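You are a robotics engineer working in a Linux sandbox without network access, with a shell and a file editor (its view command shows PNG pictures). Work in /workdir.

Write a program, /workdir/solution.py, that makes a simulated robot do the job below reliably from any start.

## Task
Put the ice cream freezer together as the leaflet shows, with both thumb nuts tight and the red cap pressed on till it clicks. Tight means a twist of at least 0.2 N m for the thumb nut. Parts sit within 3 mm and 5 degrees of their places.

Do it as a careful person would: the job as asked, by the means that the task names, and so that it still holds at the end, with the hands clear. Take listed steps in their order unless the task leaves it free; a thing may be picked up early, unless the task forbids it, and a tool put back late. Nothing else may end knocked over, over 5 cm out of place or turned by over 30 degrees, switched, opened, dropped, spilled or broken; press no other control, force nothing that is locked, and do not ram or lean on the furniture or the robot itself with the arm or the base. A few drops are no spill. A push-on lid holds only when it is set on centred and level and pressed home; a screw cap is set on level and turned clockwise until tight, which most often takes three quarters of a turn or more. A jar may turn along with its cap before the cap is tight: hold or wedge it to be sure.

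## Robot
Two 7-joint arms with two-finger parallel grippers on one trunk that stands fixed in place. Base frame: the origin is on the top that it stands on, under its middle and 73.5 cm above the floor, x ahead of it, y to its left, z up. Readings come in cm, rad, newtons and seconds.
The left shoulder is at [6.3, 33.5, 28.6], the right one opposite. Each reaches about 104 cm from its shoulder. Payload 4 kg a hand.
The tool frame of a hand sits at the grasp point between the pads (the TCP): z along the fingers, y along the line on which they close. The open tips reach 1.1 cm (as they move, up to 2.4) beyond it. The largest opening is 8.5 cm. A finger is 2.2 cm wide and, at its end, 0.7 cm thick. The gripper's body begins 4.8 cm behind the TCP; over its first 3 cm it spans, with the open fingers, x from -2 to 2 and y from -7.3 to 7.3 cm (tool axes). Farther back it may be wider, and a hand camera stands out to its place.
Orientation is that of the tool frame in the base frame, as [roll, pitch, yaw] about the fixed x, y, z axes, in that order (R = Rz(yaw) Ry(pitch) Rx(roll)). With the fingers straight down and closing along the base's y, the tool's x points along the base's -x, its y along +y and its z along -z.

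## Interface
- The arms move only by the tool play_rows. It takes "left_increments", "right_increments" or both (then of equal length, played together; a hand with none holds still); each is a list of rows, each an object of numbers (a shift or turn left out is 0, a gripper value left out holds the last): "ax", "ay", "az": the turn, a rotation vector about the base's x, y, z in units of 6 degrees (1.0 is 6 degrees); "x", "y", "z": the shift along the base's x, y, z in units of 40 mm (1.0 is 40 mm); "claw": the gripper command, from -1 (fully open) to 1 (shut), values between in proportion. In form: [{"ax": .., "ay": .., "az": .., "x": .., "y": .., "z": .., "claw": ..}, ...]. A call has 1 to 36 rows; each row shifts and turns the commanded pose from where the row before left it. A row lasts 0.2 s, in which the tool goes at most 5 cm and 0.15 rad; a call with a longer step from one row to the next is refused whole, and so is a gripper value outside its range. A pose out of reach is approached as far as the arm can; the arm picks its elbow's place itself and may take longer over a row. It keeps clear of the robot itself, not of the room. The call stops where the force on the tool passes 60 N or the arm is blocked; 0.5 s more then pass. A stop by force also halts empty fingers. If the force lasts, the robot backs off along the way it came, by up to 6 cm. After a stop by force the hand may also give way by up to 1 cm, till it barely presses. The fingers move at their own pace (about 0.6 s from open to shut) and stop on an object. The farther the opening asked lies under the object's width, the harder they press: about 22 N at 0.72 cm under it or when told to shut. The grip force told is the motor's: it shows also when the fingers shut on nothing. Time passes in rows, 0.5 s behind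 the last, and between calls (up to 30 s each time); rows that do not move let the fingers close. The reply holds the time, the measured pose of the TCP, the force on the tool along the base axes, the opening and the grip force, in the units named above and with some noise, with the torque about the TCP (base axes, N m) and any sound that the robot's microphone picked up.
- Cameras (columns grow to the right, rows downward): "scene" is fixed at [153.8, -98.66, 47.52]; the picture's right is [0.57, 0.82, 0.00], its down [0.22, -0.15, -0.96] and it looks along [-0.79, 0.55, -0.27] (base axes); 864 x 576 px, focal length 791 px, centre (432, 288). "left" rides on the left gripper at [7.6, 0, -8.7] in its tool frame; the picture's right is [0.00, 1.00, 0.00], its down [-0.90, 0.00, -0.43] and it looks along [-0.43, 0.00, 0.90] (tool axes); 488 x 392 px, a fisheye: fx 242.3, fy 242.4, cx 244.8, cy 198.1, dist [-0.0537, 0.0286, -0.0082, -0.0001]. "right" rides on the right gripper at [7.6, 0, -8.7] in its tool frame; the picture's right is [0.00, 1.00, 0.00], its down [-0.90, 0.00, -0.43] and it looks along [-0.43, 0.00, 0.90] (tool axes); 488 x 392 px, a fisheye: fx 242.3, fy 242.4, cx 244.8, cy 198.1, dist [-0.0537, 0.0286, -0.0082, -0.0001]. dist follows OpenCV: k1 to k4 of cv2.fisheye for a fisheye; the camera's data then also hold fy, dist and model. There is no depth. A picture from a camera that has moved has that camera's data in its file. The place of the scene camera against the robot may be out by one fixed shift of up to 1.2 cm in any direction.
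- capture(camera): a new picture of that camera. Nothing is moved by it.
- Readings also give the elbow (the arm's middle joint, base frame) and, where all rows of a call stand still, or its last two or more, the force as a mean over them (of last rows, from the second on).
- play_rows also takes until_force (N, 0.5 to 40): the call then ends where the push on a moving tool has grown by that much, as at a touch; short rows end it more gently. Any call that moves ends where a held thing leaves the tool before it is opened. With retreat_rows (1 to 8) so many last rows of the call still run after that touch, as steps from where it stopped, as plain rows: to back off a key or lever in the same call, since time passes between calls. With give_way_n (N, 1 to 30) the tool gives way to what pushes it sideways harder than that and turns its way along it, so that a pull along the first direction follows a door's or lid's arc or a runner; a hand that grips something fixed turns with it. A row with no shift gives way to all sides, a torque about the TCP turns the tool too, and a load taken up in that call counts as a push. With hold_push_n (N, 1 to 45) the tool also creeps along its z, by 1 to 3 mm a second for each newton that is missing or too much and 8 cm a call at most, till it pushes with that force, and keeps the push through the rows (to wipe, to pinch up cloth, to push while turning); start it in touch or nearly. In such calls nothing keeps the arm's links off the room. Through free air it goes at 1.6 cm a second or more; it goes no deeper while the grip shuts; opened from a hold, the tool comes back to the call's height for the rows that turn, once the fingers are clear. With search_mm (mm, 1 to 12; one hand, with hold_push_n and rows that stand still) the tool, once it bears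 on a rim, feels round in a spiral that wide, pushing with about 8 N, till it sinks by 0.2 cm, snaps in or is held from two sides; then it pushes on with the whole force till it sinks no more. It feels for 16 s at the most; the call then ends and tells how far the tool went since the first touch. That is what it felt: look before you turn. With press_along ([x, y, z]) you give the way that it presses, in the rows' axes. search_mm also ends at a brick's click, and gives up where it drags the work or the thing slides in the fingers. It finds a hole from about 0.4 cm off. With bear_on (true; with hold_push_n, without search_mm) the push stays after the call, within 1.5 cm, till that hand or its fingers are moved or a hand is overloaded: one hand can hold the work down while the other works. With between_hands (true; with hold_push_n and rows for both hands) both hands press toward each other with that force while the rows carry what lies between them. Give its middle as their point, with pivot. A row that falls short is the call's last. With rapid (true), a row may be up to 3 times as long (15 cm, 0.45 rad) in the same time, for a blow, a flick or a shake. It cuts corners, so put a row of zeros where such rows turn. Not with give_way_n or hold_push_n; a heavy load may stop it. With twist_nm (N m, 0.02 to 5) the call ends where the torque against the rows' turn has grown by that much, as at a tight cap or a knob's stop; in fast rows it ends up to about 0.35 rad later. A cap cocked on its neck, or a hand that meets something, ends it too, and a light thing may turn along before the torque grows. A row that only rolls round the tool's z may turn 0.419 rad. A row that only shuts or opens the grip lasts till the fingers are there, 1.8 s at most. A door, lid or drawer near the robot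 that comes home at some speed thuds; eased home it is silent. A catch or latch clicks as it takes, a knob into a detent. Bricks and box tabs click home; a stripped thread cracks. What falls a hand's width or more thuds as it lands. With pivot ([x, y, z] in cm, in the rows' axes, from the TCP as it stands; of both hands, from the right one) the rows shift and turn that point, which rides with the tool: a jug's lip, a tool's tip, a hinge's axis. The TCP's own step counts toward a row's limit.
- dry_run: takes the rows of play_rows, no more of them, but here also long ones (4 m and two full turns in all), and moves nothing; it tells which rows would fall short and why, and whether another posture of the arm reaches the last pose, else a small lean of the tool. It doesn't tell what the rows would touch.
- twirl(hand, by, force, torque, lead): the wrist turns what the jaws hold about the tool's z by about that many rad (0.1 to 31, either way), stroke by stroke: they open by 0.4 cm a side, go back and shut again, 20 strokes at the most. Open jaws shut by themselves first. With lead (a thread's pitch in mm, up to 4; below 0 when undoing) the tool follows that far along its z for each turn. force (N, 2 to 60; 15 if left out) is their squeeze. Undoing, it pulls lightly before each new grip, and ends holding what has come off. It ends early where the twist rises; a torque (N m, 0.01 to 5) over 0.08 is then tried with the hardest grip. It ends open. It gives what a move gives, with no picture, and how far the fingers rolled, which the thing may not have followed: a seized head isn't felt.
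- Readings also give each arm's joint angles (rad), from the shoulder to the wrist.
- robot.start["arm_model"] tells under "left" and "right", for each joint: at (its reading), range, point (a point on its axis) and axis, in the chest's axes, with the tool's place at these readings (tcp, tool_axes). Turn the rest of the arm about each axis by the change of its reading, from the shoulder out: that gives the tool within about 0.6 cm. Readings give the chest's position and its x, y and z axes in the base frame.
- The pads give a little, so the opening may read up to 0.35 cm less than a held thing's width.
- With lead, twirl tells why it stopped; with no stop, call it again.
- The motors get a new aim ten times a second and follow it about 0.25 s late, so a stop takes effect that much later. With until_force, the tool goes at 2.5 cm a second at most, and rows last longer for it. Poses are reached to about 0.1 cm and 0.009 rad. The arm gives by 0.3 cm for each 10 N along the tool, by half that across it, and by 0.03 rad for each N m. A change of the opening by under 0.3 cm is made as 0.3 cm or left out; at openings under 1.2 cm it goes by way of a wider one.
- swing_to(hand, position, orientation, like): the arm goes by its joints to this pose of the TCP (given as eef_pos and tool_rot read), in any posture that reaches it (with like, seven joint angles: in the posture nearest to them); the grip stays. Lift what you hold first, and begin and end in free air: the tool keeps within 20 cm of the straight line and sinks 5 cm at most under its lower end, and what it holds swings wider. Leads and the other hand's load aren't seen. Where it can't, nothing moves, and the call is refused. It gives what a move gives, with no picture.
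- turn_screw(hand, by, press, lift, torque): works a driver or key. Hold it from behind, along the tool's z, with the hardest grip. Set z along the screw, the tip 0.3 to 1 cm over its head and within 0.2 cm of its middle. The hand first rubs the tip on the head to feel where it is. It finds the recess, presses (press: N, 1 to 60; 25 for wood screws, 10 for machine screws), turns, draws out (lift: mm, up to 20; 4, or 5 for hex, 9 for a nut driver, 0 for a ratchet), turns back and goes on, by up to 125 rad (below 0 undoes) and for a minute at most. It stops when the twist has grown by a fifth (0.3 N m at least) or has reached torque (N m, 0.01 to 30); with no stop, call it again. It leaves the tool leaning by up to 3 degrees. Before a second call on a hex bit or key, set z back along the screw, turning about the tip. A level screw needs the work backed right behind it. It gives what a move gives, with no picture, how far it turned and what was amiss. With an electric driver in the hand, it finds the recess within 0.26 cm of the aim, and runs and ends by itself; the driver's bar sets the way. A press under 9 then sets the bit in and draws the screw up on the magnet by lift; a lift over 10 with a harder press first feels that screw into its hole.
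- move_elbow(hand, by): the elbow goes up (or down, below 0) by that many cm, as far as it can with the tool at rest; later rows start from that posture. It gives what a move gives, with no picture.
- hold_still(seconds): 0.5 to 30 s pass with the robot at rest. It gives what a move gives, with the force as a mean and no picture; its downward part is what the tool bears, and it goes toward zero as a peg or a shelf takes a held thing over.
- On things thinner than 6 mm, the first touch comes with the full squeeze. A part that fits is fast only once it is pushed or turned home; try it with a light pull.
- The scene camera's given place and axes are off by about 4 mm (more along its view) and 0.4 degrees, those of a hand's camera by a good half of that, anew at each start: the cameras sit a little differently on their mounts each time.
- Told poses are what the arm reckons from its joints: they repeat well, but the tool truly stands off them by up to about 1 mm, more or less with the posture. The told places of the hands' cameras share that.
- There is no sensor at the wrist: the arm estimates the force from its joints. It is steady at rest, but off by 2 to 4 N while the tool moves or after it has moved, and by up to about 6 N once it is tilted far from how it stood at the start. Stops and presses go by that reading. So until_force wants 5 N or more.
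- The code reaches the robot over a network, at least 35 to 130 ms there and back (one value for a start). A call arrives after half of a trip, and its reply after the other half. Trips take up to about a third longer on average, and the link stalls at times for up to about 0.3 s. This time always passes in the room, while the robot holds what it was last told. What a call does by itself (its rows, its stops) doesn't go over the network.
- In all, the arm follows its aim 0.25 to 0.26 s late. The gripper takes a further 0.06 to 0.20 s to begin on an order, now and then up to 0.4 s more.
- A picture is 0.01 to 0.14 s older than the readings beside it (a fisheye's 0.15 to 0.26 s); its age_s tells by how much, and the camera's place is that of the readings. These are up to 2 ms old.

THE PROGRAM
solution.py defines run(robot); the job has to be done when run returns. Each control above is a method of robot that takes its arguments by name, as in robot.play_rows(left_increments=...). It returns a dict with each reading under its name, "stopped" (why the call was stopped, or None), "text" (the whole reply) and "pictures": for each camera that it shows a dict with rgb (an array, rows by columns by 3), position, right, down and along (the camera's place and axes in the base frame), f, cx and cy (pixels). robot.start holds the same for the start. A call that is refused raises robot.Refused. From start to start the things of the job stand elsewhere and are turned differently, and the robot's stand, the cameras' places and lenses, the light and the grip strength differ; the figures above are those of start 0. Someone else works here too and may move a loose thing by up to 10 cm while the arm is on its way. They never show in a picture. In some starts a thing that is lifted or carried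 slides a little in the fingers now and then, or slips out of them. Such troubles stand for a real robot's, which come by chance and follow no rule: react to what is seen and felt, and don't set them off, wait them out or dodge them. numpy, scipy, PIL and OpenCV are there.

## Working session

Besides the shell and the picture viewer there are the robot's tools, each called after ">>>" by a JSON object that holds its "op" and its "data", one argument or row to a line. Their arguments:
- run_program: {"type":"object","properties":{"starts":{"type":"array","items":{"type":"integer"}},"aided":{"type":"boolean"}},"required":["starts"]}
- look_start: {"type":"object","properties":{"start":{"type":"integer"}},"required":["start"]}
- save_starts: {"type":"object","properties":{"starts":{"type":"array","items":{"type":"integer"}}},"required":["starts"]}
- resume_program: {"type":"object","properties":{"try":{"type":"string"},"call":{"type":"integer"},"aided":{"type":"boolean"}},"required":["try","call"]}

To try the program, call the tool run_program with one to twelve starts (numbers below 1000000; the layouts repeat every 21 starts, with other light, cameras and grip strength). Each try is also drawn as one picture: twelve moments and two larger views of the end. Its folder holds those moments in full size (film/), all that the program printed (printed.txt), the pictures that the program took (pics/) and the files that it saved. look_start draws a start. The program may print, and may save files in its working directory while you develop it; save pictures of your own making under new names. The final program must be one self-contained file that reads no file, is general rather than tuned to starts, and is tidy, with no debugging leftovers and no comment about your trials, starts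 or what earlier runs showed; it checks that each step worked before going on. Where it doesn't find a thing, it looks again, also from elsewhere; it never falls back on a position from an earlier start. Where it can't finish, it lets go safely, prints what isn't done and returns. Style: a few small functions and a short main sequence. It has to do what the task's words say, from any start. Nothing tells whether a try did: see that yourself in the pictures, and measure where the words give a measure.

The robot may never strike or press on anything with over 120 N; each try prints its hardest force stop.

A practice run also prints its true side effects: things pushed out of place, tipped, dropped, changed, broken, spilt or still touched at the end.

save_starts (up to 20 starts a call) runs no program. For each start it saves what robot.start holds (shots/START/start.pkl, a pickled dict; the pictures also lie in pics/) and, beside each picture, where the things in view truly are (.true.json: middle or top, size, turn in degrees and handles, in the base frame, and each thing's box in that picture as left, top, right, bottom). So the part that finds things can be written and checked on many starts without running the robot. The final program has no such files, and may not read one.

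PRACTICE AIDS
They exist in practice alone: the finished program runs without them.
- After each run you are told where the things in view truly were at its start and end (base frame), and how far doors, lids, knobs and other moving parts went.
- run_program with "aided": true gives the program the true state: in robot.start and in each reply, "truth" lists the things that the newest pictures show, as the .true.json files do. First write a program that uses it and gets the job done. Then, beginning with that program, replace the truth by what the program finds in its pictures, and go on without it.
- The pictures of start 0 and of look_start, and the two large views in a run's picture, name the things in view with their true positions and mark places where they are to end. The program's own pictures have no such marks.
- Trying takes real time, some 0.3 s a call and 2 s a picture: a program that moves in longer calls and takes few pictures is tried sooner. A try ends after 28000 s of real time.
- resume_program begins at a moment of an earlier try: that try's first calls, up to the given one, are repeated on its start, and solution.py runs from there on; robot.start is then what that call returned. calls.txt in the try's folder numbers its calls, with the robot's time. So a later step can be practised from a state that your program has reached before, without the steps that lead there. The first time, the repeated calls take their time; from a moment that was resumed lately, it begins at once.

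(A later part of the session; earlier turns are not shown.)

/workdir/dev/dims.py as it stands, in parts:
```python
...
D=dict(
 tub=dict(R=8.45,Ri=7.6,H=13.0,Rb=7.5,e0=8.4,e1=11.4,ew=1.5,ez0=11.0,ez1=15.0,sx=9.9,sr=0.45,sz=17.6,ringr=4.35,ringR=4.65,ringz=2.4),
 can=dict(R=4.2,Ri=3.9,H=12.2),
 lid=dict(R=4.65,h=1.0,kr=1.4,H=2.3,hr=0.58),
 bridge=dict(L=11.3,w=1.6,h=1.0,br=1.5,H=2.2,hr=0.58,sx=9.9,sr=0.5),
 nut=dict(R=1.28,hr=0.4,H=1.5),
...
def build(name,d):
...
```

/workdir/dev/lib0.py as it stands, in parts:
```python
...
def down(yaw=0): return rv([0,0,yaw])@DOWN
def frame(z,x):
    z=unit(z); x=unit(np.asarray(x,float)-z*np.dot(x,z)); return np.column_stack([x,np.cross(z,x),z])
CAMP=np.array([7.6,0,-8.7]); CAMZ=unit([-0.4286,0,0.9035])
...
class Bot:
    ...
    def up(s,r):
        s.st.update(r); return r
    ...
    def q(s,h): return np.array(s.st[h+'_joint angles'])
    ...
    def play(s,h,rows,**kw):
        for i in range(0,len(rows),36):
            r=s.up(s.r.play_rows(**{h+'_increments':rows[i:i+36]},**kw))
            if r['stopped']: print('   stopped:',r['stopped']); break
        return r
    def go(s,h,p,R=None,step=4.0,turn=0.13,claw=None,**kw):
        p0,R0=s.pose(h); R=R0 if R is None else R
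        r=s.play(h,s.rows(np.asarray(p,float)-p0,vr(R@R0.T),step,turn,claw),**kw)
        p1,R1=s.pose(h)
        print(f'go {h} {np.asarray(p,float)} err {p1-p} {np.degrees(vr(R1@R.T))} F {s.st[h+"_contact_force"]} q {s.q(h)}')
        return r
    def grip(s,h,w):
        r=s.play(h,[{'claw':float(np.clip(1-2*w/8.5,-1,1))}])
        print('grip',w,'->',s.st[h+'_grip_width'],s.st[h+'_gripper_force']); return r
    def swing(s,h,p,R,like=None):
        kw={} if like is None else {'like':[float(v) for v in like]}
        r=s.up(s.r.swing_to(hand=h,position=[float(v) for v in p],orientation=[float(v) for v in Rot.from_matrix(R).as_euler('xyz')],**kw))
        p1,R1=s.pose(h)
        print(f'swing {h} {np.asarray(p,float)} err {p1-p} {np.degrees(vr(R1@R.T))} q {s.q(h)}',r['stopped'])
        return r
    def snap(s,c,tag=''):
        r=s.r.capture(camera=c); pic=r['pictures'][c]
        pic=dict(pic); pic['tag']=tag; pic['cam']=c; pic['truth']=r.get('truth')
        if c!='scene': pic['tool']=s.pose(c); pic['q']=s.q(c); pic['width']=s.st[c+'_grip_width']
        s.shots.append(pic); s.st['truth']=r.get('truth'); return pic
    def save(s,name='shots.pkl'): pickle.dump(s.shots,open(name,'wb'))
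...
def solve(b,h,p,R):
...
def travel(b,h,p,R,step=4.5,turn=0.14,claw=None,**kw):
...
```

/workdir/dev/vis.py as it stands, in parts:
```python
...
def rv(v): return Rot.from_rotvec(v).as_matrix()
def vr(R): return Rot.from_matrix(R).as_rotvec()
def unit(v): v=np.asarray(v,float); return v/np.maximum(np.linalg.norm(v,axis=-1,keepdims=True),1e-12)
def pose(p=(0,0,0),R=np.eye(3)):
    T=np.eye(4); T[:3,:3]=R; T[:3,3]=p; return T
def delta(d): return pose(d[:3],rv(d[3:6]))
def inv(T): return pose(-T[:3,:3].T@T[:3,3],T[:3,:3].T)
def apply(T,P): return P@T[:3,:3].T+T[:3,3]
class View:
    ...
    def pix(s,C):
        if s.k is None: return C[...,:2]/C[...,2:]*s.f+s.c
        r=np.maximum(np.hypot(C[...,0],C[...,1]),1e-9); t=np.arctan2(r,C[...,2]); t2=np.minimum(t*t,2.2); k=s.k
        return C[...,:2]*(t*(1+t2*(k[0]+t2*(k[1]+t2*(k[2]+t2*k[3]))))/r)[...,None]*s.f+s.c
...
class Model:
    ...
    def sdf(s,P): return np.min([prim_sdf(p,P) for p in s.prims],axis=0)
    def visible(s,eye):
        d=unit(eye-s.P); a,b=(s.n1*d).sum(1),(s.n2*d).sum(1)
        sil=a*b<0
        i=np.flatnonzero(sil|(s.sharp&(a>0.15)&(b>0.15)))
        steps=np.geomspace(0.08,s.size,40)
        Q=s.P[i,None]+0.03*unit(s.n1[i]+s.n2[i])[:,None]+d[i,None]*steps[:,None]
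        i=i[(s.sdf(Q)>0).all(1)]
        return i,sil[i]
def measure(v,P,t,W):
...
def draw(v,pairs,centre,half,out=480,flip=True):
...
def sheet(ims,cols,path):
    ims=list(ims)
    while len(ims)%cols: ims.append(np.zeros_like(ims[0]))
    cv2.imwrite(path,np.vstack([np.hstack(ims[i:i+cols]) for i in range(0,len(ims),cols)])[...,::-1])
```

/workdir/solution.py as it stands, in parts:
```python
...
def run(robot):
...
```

View /workdir/tmp/a.png

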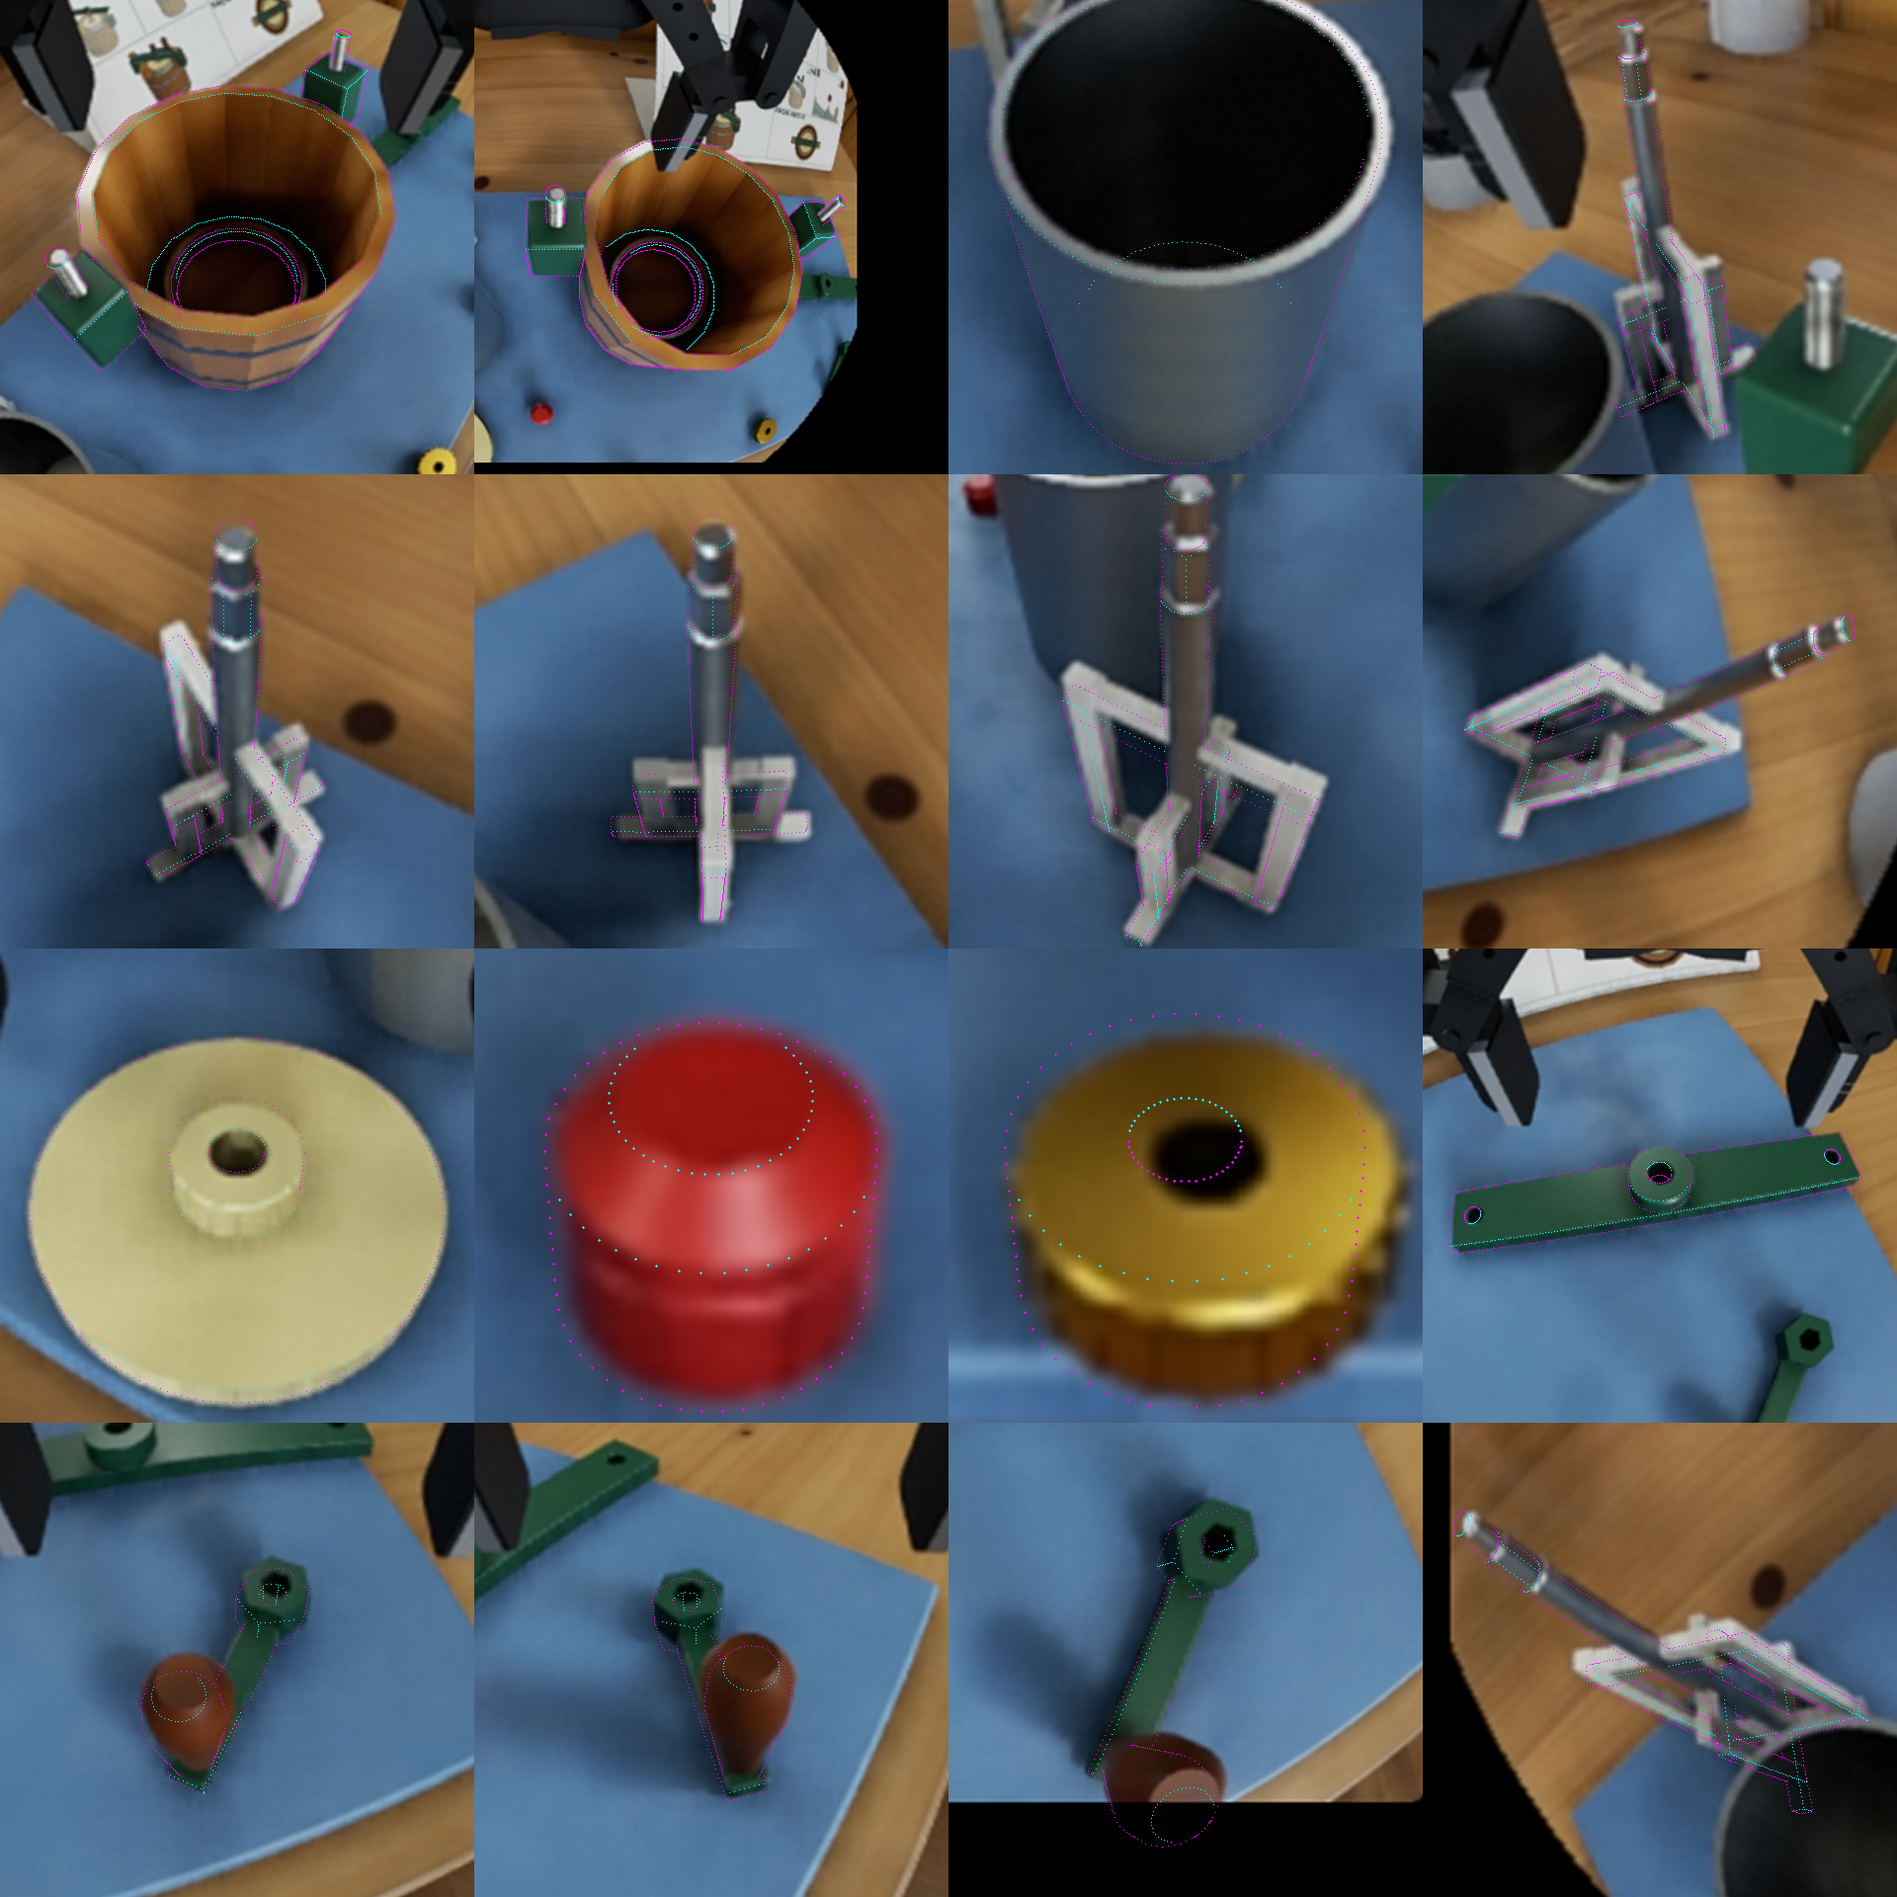

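```bash
cd /workdir; python3 - <<'E'
import re
s=open('dev/vis.py').read()
old=s[s.index("        steps=np.geomspace"):s.index("        return i,sil[i]")]
new='''        Q=s.P[i]+0.03*unit(s.n1[i]+s.n2[i])+0.06*d[i]; seen=np.ones(len(i),bool); live=np.arange(len(i)); run=np.zeros(len(i))
        for _ in range(40):
            gap=s.sdf(Q[live]+run[live,None]*d[i[live]]); seen[live[gap<0]]=False
            run[live]+=np.maximum(gap,0.15); live=live[(gap>=0)&(run[live]<s.size)]
            if not len(live): break
        i=i[seen]
'''
open('dev/vis.py','w').write(s.replace(old,new))
E
cat > dev/dimfit.py <<'E'
from dims import *
import copy
def fitall(items,mounts,D,free,Ws=(5,3,2,2,1.5,1.5),fitmount=True,vshift=0.03,mask=None):
    """items: dict(name,T,views,dof) ; views have .mount key ; free: {name:[dims]}"""
    V=list({id(v):v for it in items for v in it['views']}.values()); vi={id(v):k for k,v in enumerate(V)}
    mk=list(mounts); dk=[(n,k) for n in free for k in free[n]]
    o_m=6*len(items); o_d=o_m+6*len(mk); o_v=o_d+len(dk); N=o_v+6*len(V)
    sh=np.zeros((len(V),6))
    for W in Ws:
        M={n:Model(build(n,D[n])) for n in {it['name'] for it in items}}
        dM={}
        for n,k in dk:
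            d=dict(D[n]); d[k]+=1e-3; dM[n,k]=(Model(build(n,d),counts=M[n].counts).P-M[n].P)/1e-3
        H=np.zeros((N,N)); g=np.zeros(N); rep=[]
        for v in V: v.T=v.told@delta(mounts[v.mount])@delta(sh[vi[id(v)]])
        for a,it in enumerate(items):
            m=M[it['name']];T=it['T']; rr=[]
            for v in it['views']:
                i,sil=m.visible(apply(inv(T),v.T[:3,3])); P=apply(T,m.P[i])
                uv,n,w=measure(v,P,m.t[i]@T[:3,:3].T,W)
                w=w*np.where(sil,1,0.3)
                if mask: w=w*mask(v,P)
                C=apply(inv(v.T),P); p0=v.pix(C); r=((uv-p0)*n).sum(1)
                G=np.stack([((v.pix(C+1e-4*e)-p0)*n).sum(1)/1e-4 for e in np.eye(3)],1)
                w=w/(1+(r/(W/4))**2)**2
                Gl=G@v.T[:3,:3].T@T[:3,:3]
                J=np.zeros((len(i),N)); J[:,6*a:6*a+3]=Gl; J[:,6*a+3:6*a+6]=np.cross(m.P[i],Gl)
                Jc=-np.hstack([G,np.cross(C,G)])
                k=o_m+6*mk.index(v.mount); J[:,k:k+6]=Jc
                k=o_v+6*vi[id(v)]; J[:,k:k+6]=Jc
                for k,key in enumerate(dk):
                    if key[0]==it['name']: J[:,o_d+k]=(dM[key][i]*Gl).sum(1)
                w=w*0.3/0.3**2
                H+=J.T@(J*w[:,None]); g+=J.T@(w*r); rr.append(np.median(abs(r[w>0])) if (w>0).any() else 9)
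            rep.append((it['name'],np.round(rr,2)))
        pr=np.zeros(N)
        for a,it in enumerate(items): pr[6*a:6*a+6]=np.where(it['dof'],1,1e9)
        pr[o_m:o_d]=np.tile([1/.2**2]*3+[1/.005**2]*3,len(mk))*(1 if fitmount else 1e9); pr[o_d:o_v]=1/.2**2; pr[o_v:]=np.tile([1/vshift**2]*3+[1/(vshift/30)**2]*3,len(V))
        g[o_v:]-=pr[o_v:]*sh.ravel()
        if fitmount: g[o_m:o_d]-=pr[o_m:o_d]*np.concatenate([mounts[k] for k in mk])
        x=np.linalg.solve(H+np.diag(pr),g); sd=np.sqrt(np.diag(np.linalg.inv(H+np.diag(pr))))
        for a,it in enumerate(items): it['T']=it['T']@delta(x[6*a:6*a+6])
        for k,key in enumerate(mk): mounts[key]=mounts[key]+x[o_m+6*k:o_m+6*k+6]
        for k,(n,key) in enumerate(dk): D[n][key]+=x[o_d+k]
        sh+=x[o_v:].reshape(-1,6)
    for v in V: v.T=v.told@delta(mounts[v.mount])@delta(sh[vi[id(v)]])
    for it,r in zip(items,rep): print(r[0],it['T'][:3,3],np.degrees(vr(it['T'][:3,:3])),r[1])
    for k in mk: print('mount',k,mounts[k][:3],np.degrees(mounts[k][3:]))
    for n in free: print(n,' '.join(f'{key}={D[n][key]:.3f}({sd[o_d+k]:.3f})' for k,(nn,key) in enumerate(dk) if nn==n))
    print('shift rms',np.sqrt((sh**2).mean(0))*[1,1,1,57,57,57])
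    return {n:Model(build(n,D[n])) for n in D}
E
cat > tools/fit1.py <<'E'
import sys; sys.path.insert(0,'/workdir/dev')
from dimfit import *
S=pickle.load(open('/workdir/runs/007_start9/shots.pkl','rb')); V=[View(s) for s in S]
for v in V: v.mount='r'
def P(x,y,yaw): return pose([x,y,1.2],rv([0,0,np.radians(yaw)]))
T=dict(tub=P(51.2,-17.1,0),can=P(32.2,-20.7,0),dasher=P(29.6,-9.6,-29),lid=P(30.9,-32.6,75),bridge=P(76.8,-19.6,170),crank=P(77.9,-31.7,-134)@pose([-2.95,0,0]),nut=P(48.4,-36.9,0),cap=P(40.1,-28.6,0))
D['crank'].update(h=1.7,kx=6.0); D['dasher'].update(gz=6.5,bar=0.8,gw=2.5); D['tub'].update(sr=0.4,ringr=4.5,ringR=4.9,ringz=2.6)
vs=dict(tub=[0,1,2,3,4,5,6,7,8],can=[0,1,7,8,9,10],dasher=[0,1,2,4,7,8,11,12,13,14],lid=[0,1,5,7,8,15],bridge=[0,2,20],crank=[0,2,20,21,22],nut=[0,1,5,18,19],cap=[0,4,7,8,16,17])
items=[dict(name=n,T=T[n],views=[V[i] for i in vs[n]],dof=[1,1,0,0,0,n in('tub','dasher','bridge','crank')]) for n in T]
mounts={'r':np.zeros(6)}
fitall(items,mounts,D,{},Ws=(6,4,3,2))
free={n:[k for k in D[n] if not (k=='H' and n!='tub') and k not in('zm','z3','sz')] for n in D}
M=fitall(items,mounts,D,free,Ws=(4,3,3,2,2,2,1.5,1.5))
T={it['name']:it['T'] for it in items}
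ims=[]
for n,i,z,h in [('tub',4,8,130),('tub',6,6,150),('can',10,7,90),('dasher',8,9,80),('dasher',12,11,75),('dasher',13,11,75),('dasher',14,11,75),('dasher',2,9,65),('lid',15,1,80),('cap',17,1,25),('nut',19,1,30),('bridge',20,1,150),('crank',21,2,70),('crank',22,2,70),('crank',20,2,60),('dasher',4,9,70)]:
    ims.append(draw(V[i],[(M[n],T[n])],T[n][:3,3]+[0,0,z]+(T[n][:3,0]*3 if n=='crank' else 0),h))
sheet(ims,4,'/workdir/tmp/a.png')
E
time python3 tools/fit1.py
```

```text
tub [ 51.183 -17.107   1.2  ] [0.002 0.003 0.212] [0.64 0.78 0.72 0.67 0.44 0.7  0.67 0.58 0.6 ]
can [ 32.475 -20.736   1.2  ] [-0.001 -0.001 -0.   ] [0.86 0.55 0.45 0.51 0.65 0.7 ]
dasher [29.696 -9.622  1.2  ] [ -0.001  -0.    -29.211] [0.59 0.68 0.5  0.58 0.76 0.75 0.42 0.68 0.67 1.  ]
lid [ 31.013 -32.578   1.2  ] [ 0.001  0.    75.   ] [0.78 0.73 0.61 0.66 0.81 0.32]
bridge [ 76.759 -19.57    1.2  ] [ -0.      0.    170.263] [0.41 0.33 0.4 ]
crank [ 79.881 -29.551   1.2  ] [  -0.      -0.    -134.259] [0.41 0.3  0.58 0.85 0.76]
nut [ 48.484 -36.873   1.2  ] [-0.  0.  0.] [0.72 0.36 0.58 0.83 0.94]
cap [ 40.217 -28.507   1.2  ] [-0. -0.  0.] [0.57 0.31 0.26 0.24 0.45 0.36]
mount r [ 0.029 -0.006  0.133] [-0.046 -0.004 -0.102]
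shift rms [0.083 0.041 0.075 0.056 0.112 0.064]
tub [ 51.252 -17.074   1.2  ] [0.003 0.002 0.325] [0.3  0.33 0.31 0.27 0.26 0.4  0.55 0.28 0.37]
can [ 32.282 -20.666   1.2  ] [-0.001 -0.002 -0.   ] [0.16 0.17 0.17 0.17 0.15 0.18]
dasher [29.631 -9.575  1.2  ] [  0.      0.    -29.363] [0.4  0.43 0.47 0.34 0.47 0.42 0.26 0.43 0.39 0.94]
lid [ 30.955 -32.59    1.2  ] [ 0.     0.001 75.   ] [0.15 0.17 0.14 0.16 0.09 0.19]
bridge [ 76.933 -19.524   1.2  ] [ -0.001  -0.    170.249] [0.24 0.19 0.19]
crank [ 80.024 -29.468   1.2  ] [  -0.      -0.    -134.056] [0.26 0.19 0.49 0.82 0.65]
nut [ 48.477 -36.88    1.2  ] [-0.  0.  0.] [0.19 0.19 0.34 0.27 0.87]
cap [ 40.151 -28.542   1.2  ] [-0.  0.  0.] [0.23 0.26 0.19 0.18 0.48 0.14]
mount r [ 0.036  0.06  -0.012] [-0.038  0.129 -0.094]
tub R=8.579(0.005) Ri=7.664(0.004) H=13.051(0.006) Rb=7.598(0.005) e0=8.464(0.007) e1=11.339(0.007) ew=1.418(0.003) ez0=10.935(0.018) ez1=15.088(0.010) sx=9.888(0.007) sr=0.382(0.003) ringr=4.743(0.004) ringR=4.916(0.007) ringz=2.640(0.021)
can R=4.319(0.003) Ri=3.974(0.004)
lid R=4.768(0.005) h=1.088(0.013) kr=1.364(0.006) hr=0.566(0.007)
bridge L=11.323(0.013) w=1.603(0.005) h=0.927(0.014) br=1.516(0.009) hr=0.588(0.010) sx=9.945(0.011) sr=0.427(0.005)
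nut R=1.350(0.006) hr=0.368(0.007)
cap R=0.976(0.005) h=1.372(0.024) r=0.593(0.009)
crank R=1.261(0.009) hr=0.466(0.015) h=1.737(0.026) aw=0.607(0.007) ah=0.707(0.024) al=6.963(0.018) kx=6.096(0.016) r0=0.465(0.024) r1=1.106(0.014) z1=4.174(0.099) r2=0.701(0.013) rm=0.905(0.011) r3=1.035(0.015)
dasher sr=0.532(0.003) z1=15.606(0.014) hr=0.487(0.006) z2=17.249(0.012) tr=0.341(0.004) fw=3.657(0.006) ft=0.376(0.002) fz=9.130(0.019) bar=0.783(0.007) gw=2.394(0.004) gz=6.913(0.012)
shift rms [0.027 0.038 0.047 0.056 0.067 0.05 ]
real	0m10.412s
user	0m19.269s
sys	0m0.126s
```

View /workdir/tmp/a.png

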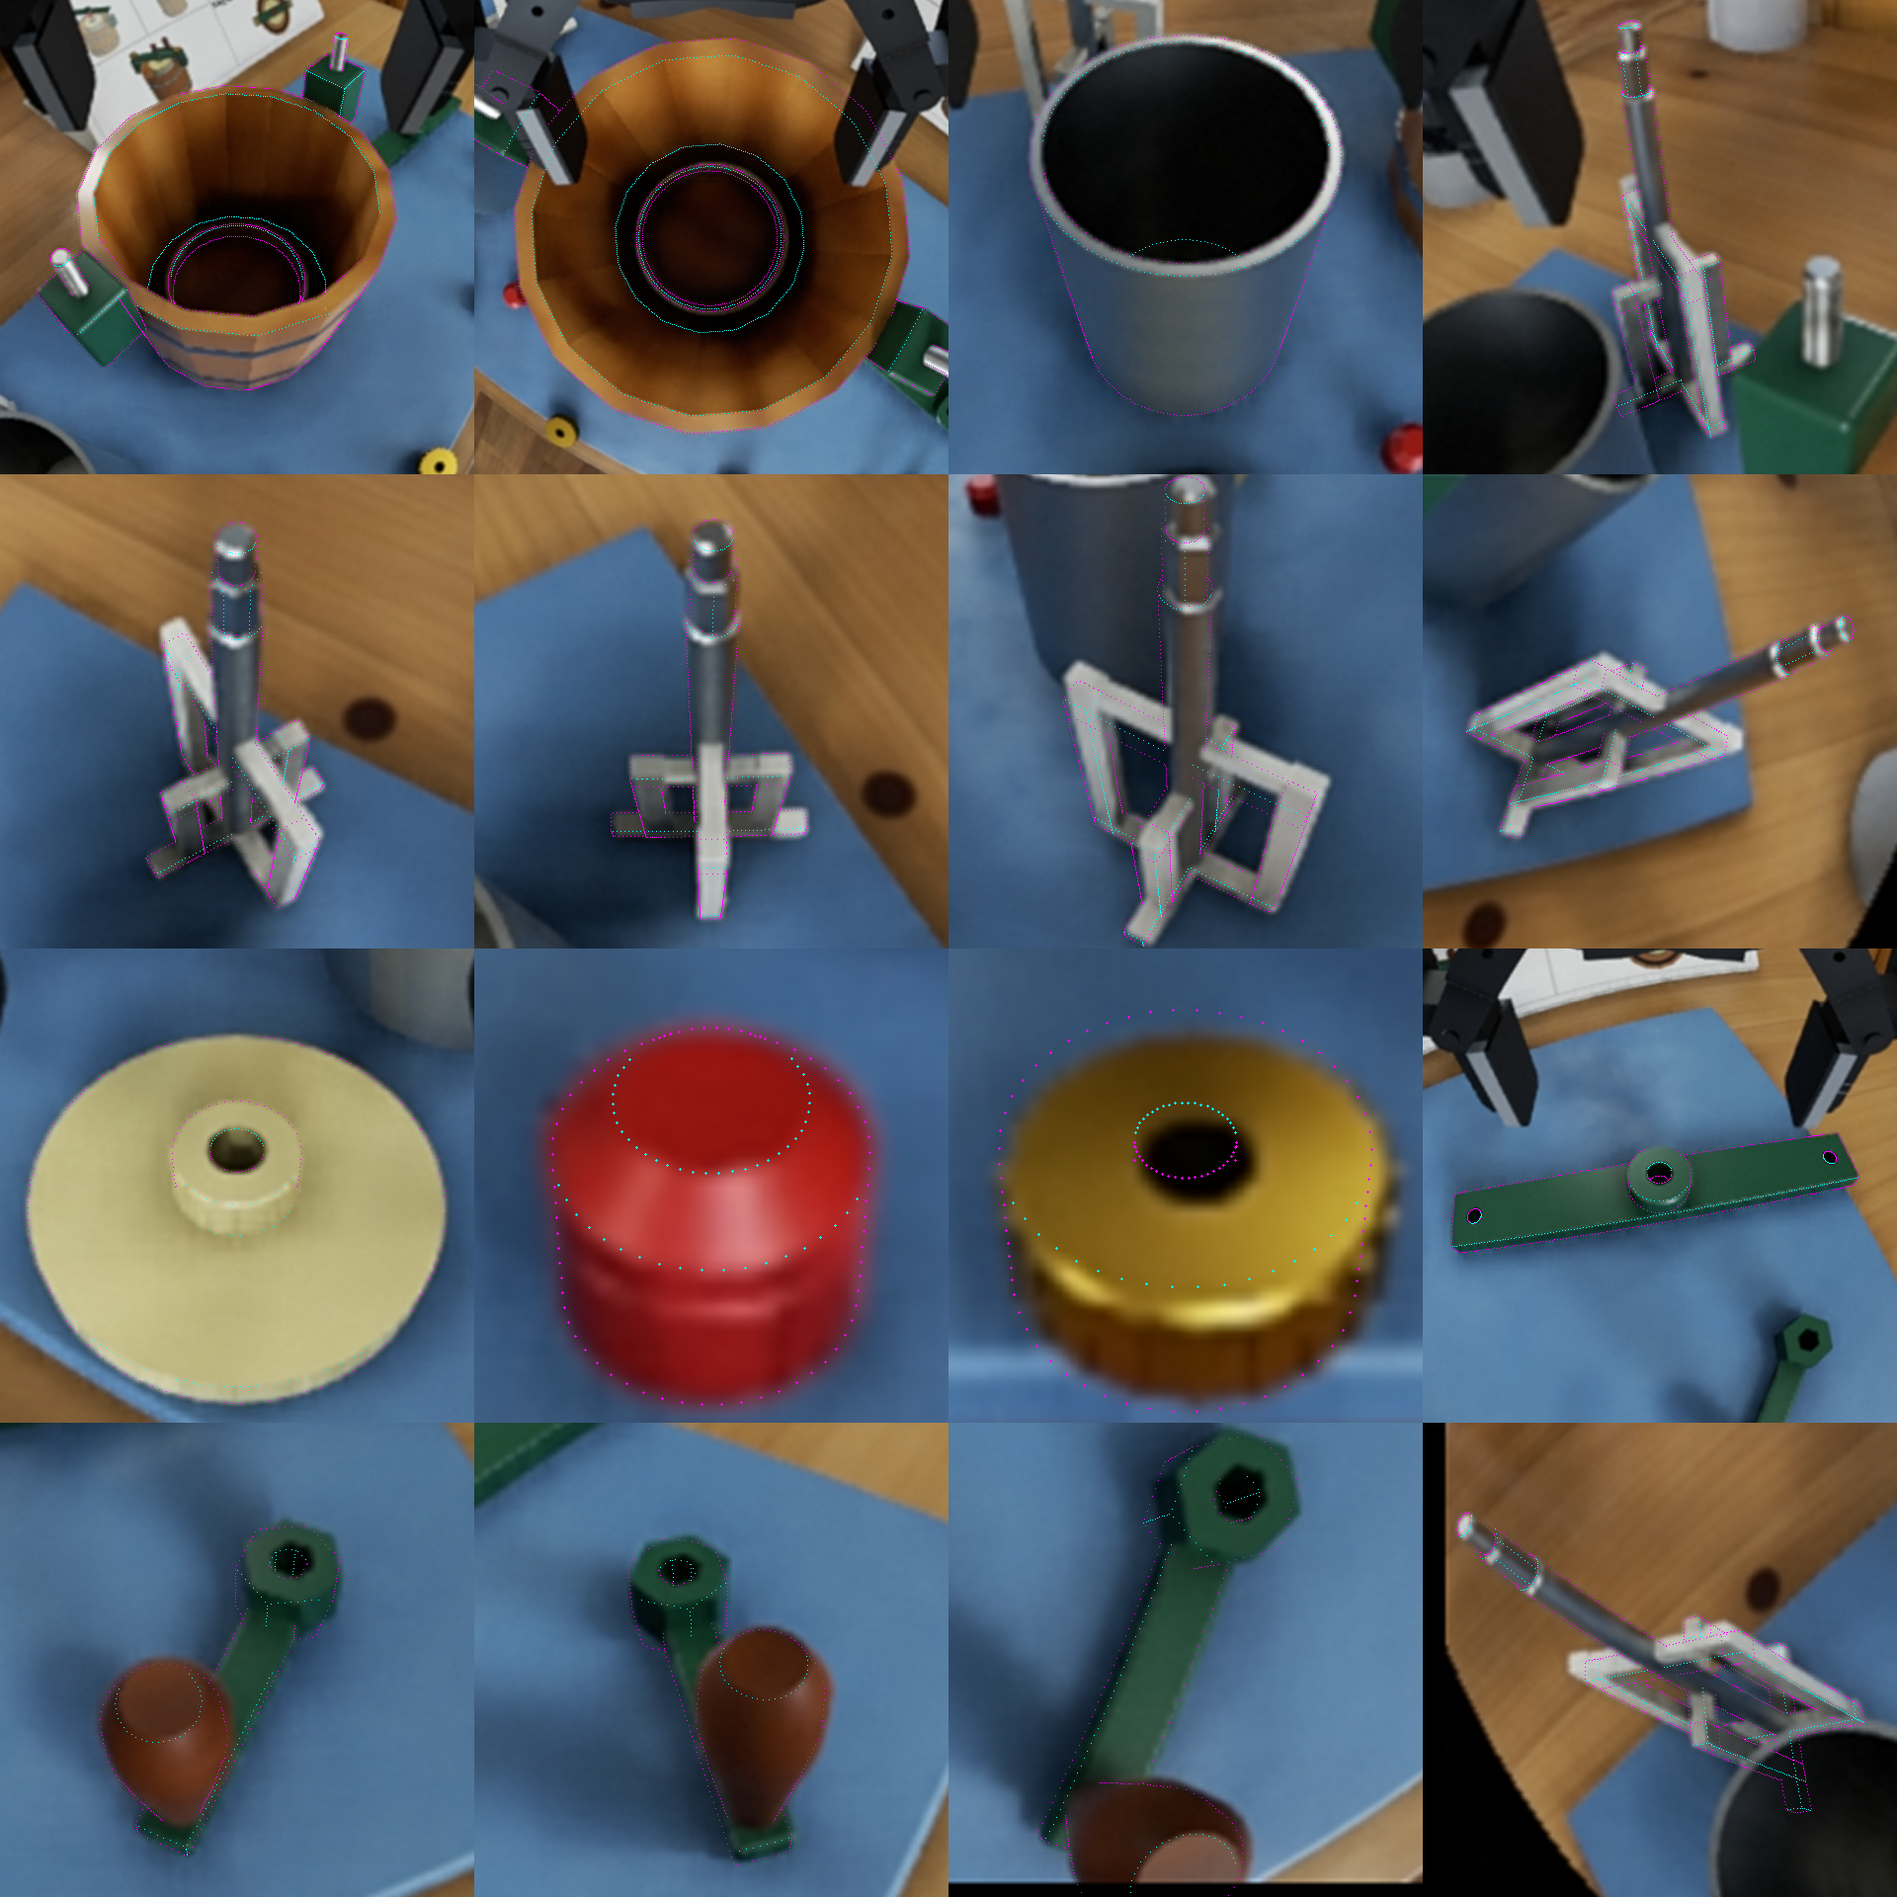

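```bash
cd /workdir; cat > solution.py <<'E'
import sys; sys.path.insert(0,'/workdir/dev')
from lib0 import *
def run(robot):
    b=Bot(robot); h='right'
    np.set_printoptions(precision=3)
    b.go('left',[35,30,42])
    b.go(h,[35,-45,36])
    R=down(np.pi)
    travel(b,h,[62,-27,30],R)
    tgt=np.array([65,-27,12.])
    b.go(h,tgt,R)
    b.snap(h,'fast'); r=b.up(robot.hold_still(seconds=1.0)); print('after hold',b.pose(h)[0]-tgt); b.snap(h,'held')
    for i in range(4): b.go(h,tgt,R)
    for d in [0.02,0.02,0.02,0.02,0.05,0.05,0.1,0.1,-0.02,-0.02,-0.05,-0.05,-0.1,-0.1]:
        p0=b.pose(h)[0]
        b.play(h,[{'x':d/4},{},{}]); print('step',d,b.pose(h)[0]-p0, b.pose(h)[0]-tgt,b.st[h+'_contact_force'])
    for w in [8.5,6,4,3,2,1,0]:
        b.grip(h,w); b.snap(h,'grip')
    # touch the board with shut fingers
    for w in [0,2.6,5,8.5]:
        b.grip(h,w)
        b.go(h,[65,-27,5],R)
        r=b.go(h,[65,-27,1.5],R,step=0.2,until_force=6); print('touch',w,b.pose(h)[0],b.st[h+'_contact_force'],r['text'][:300] if w==0 else '')
        b.go(h,[65,-27,6],R)
    b.go(h,[60,-27,30],R)
    # look at the right hand with the left camera
    Rl=frame([0.45,-0.85,-0.35],[0,0,-1])
    pl=np.array([40,5,42.])
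    b.swing('left',pl,Rl)
    cam=pl+Rl@CAMP; look=Rl@CAMZ
    c=cam+look*34; print('centre',c)
    for yaw,w in [(np.pi+0.49,8.5),(np.pi/2+0.49,8.5),(np.pi/2+0.49,2.6),(np.pi/2+0.49,0),(-np.pi/2+0.49,5)]:
        travel(b,h,c-[0,0,8],down(yaw)); b.grip(h,w); robot.hold_still(seconds=0.5); p=b.snap('left','hand'); p['other']=b.pose(h); p['oq']=b.q(h); p['ow']=b.st['right_grip_width']
        p=b.snap('scene','hand'); p['other']=b.pose(h); p['oq']=b.q(h); p['ow']=b.st['right_grip_width']
    b.save()
E
```

```text
(no output)
```

>>> {"op": "run_program", "data": {
  "starts": [9],
  "aided": true
}}

```text
start 9: the program ran to its end; ended at 94 s after 82 calls; force stops 0; side effects: none; picture: runs/008_start9/film.png
truly, at the start (base frame, cm): pine freezer tub middle [51.2, -17.1, 10.0], turned 0.0 degrees; cream can middle [32.2, -20.7, 7.3], turned 0.0 degrees; dasher middle [29.6, -9.6, 10.3], turned -29.0 degrees; can lid middle [30.9, -32.6, 2.4], turned 75.0 degrees; top bridge middle [76.8, -19.6, 2.3], turned 170.0 degrees; freezer crank middle [77.9, -31.7, 4.1], turned -134.0 degrees; thumb nut middle [48.4, -36.9, 2.0], turned 162.0 degrees; thumb nut middle [63.3, -34.7, 2.0], turned 159.0 degrees; crank cap middle [40.1, -28.6, 2.1], turned -119.0 degrees; leaflet middle [75.1, 11.9, 13.3], turned 1.0 degrees; blue pastry board middle [51.2, -21.1, 0.6], turned 0.0 degrees
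truly, at the end (base frame, cm): pine freezer tub middle [51.2, -17.1, 10.0], turned 0.0 degrees; cream can middle [32.2, -20.7, 7.3], turned 0.0 degrees; dasher middle [29.6, -9.6, 10.3], turned -29.0 degrees; can lid middle [30.9, -32.6, 2.4], turned 75.0 degrees; top bridge middle [76.8, -19.6, 2.3], turned 170.0 degrees; freezer crank middle [77.9, -31.7, 4.1], turned -134.0 degrees; thumb nut middle [48.4, -36.9, 2.0], turned 162.0 degrees; thumb nut middle [63.3, -34.7, 2.0], turned 159.0 degrees; crank cap middle [40.1, -28.6, 2.1], turned -119.0 degrees; blue pastry board middle [51.2, -21.1, 0.6], turned 0.0 degrees; mill crank middle [43.0, 45.9, 39.7], turned to 0.0 degrees (shut 0.0, open 360.0); leaflet middle [75.1, 11.9, 13.3], turned 1.0 degrees
truly, parts that move: mill crank turns from 0 (shut) to 360 (open) degrees: 0 at the start, 0 to 0 on the way, 0 at the end
27.    1.5] err [0.07 0.01 1.84] [-0.023  0.229 -0.229] F [-1.8, -1.5, 0.7] q [-0.368  1.285 -1.201  1.234  1.166  1.337 -0.764]
touch 5 [ 65.07 -26.99   3.34] [-1.8, -1.5, 0.7] 
go right [ 65. -27.   6.] err [-0.06 -0.04 -0.02] [ 0.322 -0.4    0.402] F [-1.2, -0.5, 0.0] q [-0.38   1.241 -1.216  1.239  1.136  1.356 -0.747]
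grip 8.5 -> 8.48 0.2
go right [ 65. -27.   5.] err [-0.05  0.09 -0.06] [-0.206 -0.172 -0.058] F [-0.6, -0.9, 2.1] q [-0.368  1.251 -1.199  1.239  1.143  1.346 -0.763]
   stopped: stopped in row 18 (right hand): the force on the tool changed by as much as was asked; the commanded pose now lies on the row's line, as far along as the tool got
go right [ 65.  -27.    1.5] err [0.03 0.08 0.82] [ 0.024  0.229 -0.115] F [1.0, -0.3, 2.4] q [-0.367  1.293 -1.183  1.239  1.168  1.316 -0.768]
touch 8.5 [ 65.03 -26.92   2.32] [1.0, -0.3, 2.4] 
go right [ 65. -27.   6.] err [ 0.   -0.06  0.02] [-0.091  0.115 -0.115] F [1.1, -1.2, 1.4] q [-0.368  1.234 -1.199  1.225  1.119  1.361 -0.745]
go right [ 60. -27.  30.] err [-0.07  0.05 -0.01] [ 0.091 -0.115 -0.115] F [-0.2, 0.2, 1.0] q [-0.391  0.908 -1.386  1.061  0.906  1.744 -0.668]
swing left [40.  5. 42.] err [-0.07  0.01 -0.03] [-0.006 -0.016  0.049] q [ 2.142 -1.     0.899  2.323  1.574  0.571  2.208] None
centre [ 50.797 -15.394  41.022]
travel right [ 50.797 -15.394  33.022] err [ 0.023 -0.006  0.068] [ 0.084 -0.085  0.115] F [-1.6, -0.3, 1.3] q [-0.26   0.829 -1.525  1.23   0.85   1.765 -0.534] plan [ 0.351  0.413 -0.032  1.259  0.013  1.469  0.108]
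grip 8.5 -> 8.48 0.0
travel right [ 50.797 -15.394  33.022] err [-0.047  0.004  0.048] [-0.198  0.128 -0.298] F [-0.1, -0.1, 1.1] q [-0.208  0.649 -1.162  1.232  0.59   1.613 -1.925] plan [ 0.259  0.422 -0.182  1.254  0.075  1.472 -1.514]
grip 8.5 -> 8.48 0.2
travel right [ 50.797 -15.394  33.022] err [-0.037 -0.006  0.028] [-0.198  0.128 -0.069] F [-0.2, 0.2, 0.9] q [-0.208  0.649 -1.164  1.232  0.59   1.613 -1.922] plan [ 0.259  0.422 -0.182  1.254  0.075  1.472 -1.514]
grip 2.6 -> 2.64 0.0
travel right [ 50.797 -15.394  33.022] err [-0.027 -0.016 -0.002] [ 0.35  -0.047  0.045] F [0.3, 0.8, 0.5] q [-0.218  0.648 -1.166  1.239  0.585  1.602 -1.916] plan [ 0.259  0.422 -0.182  1.254  0.075  1.472 -1.514]
grip 0 -> 0.0 16.7
travel right [ 50.797 -15.394  33.022] err [-0.017  0.034 -0.032] [0.195 0.001 0.126] F [1.3, 0.3, -0.6] q [-0.26   0.871 -1.597  1.236  0.902  1.801  0.998] plan [ 0.446  0.411  0.119  1.263 -0.048  1.471  1.729]
grip 5 -> 4.96 0.0
```

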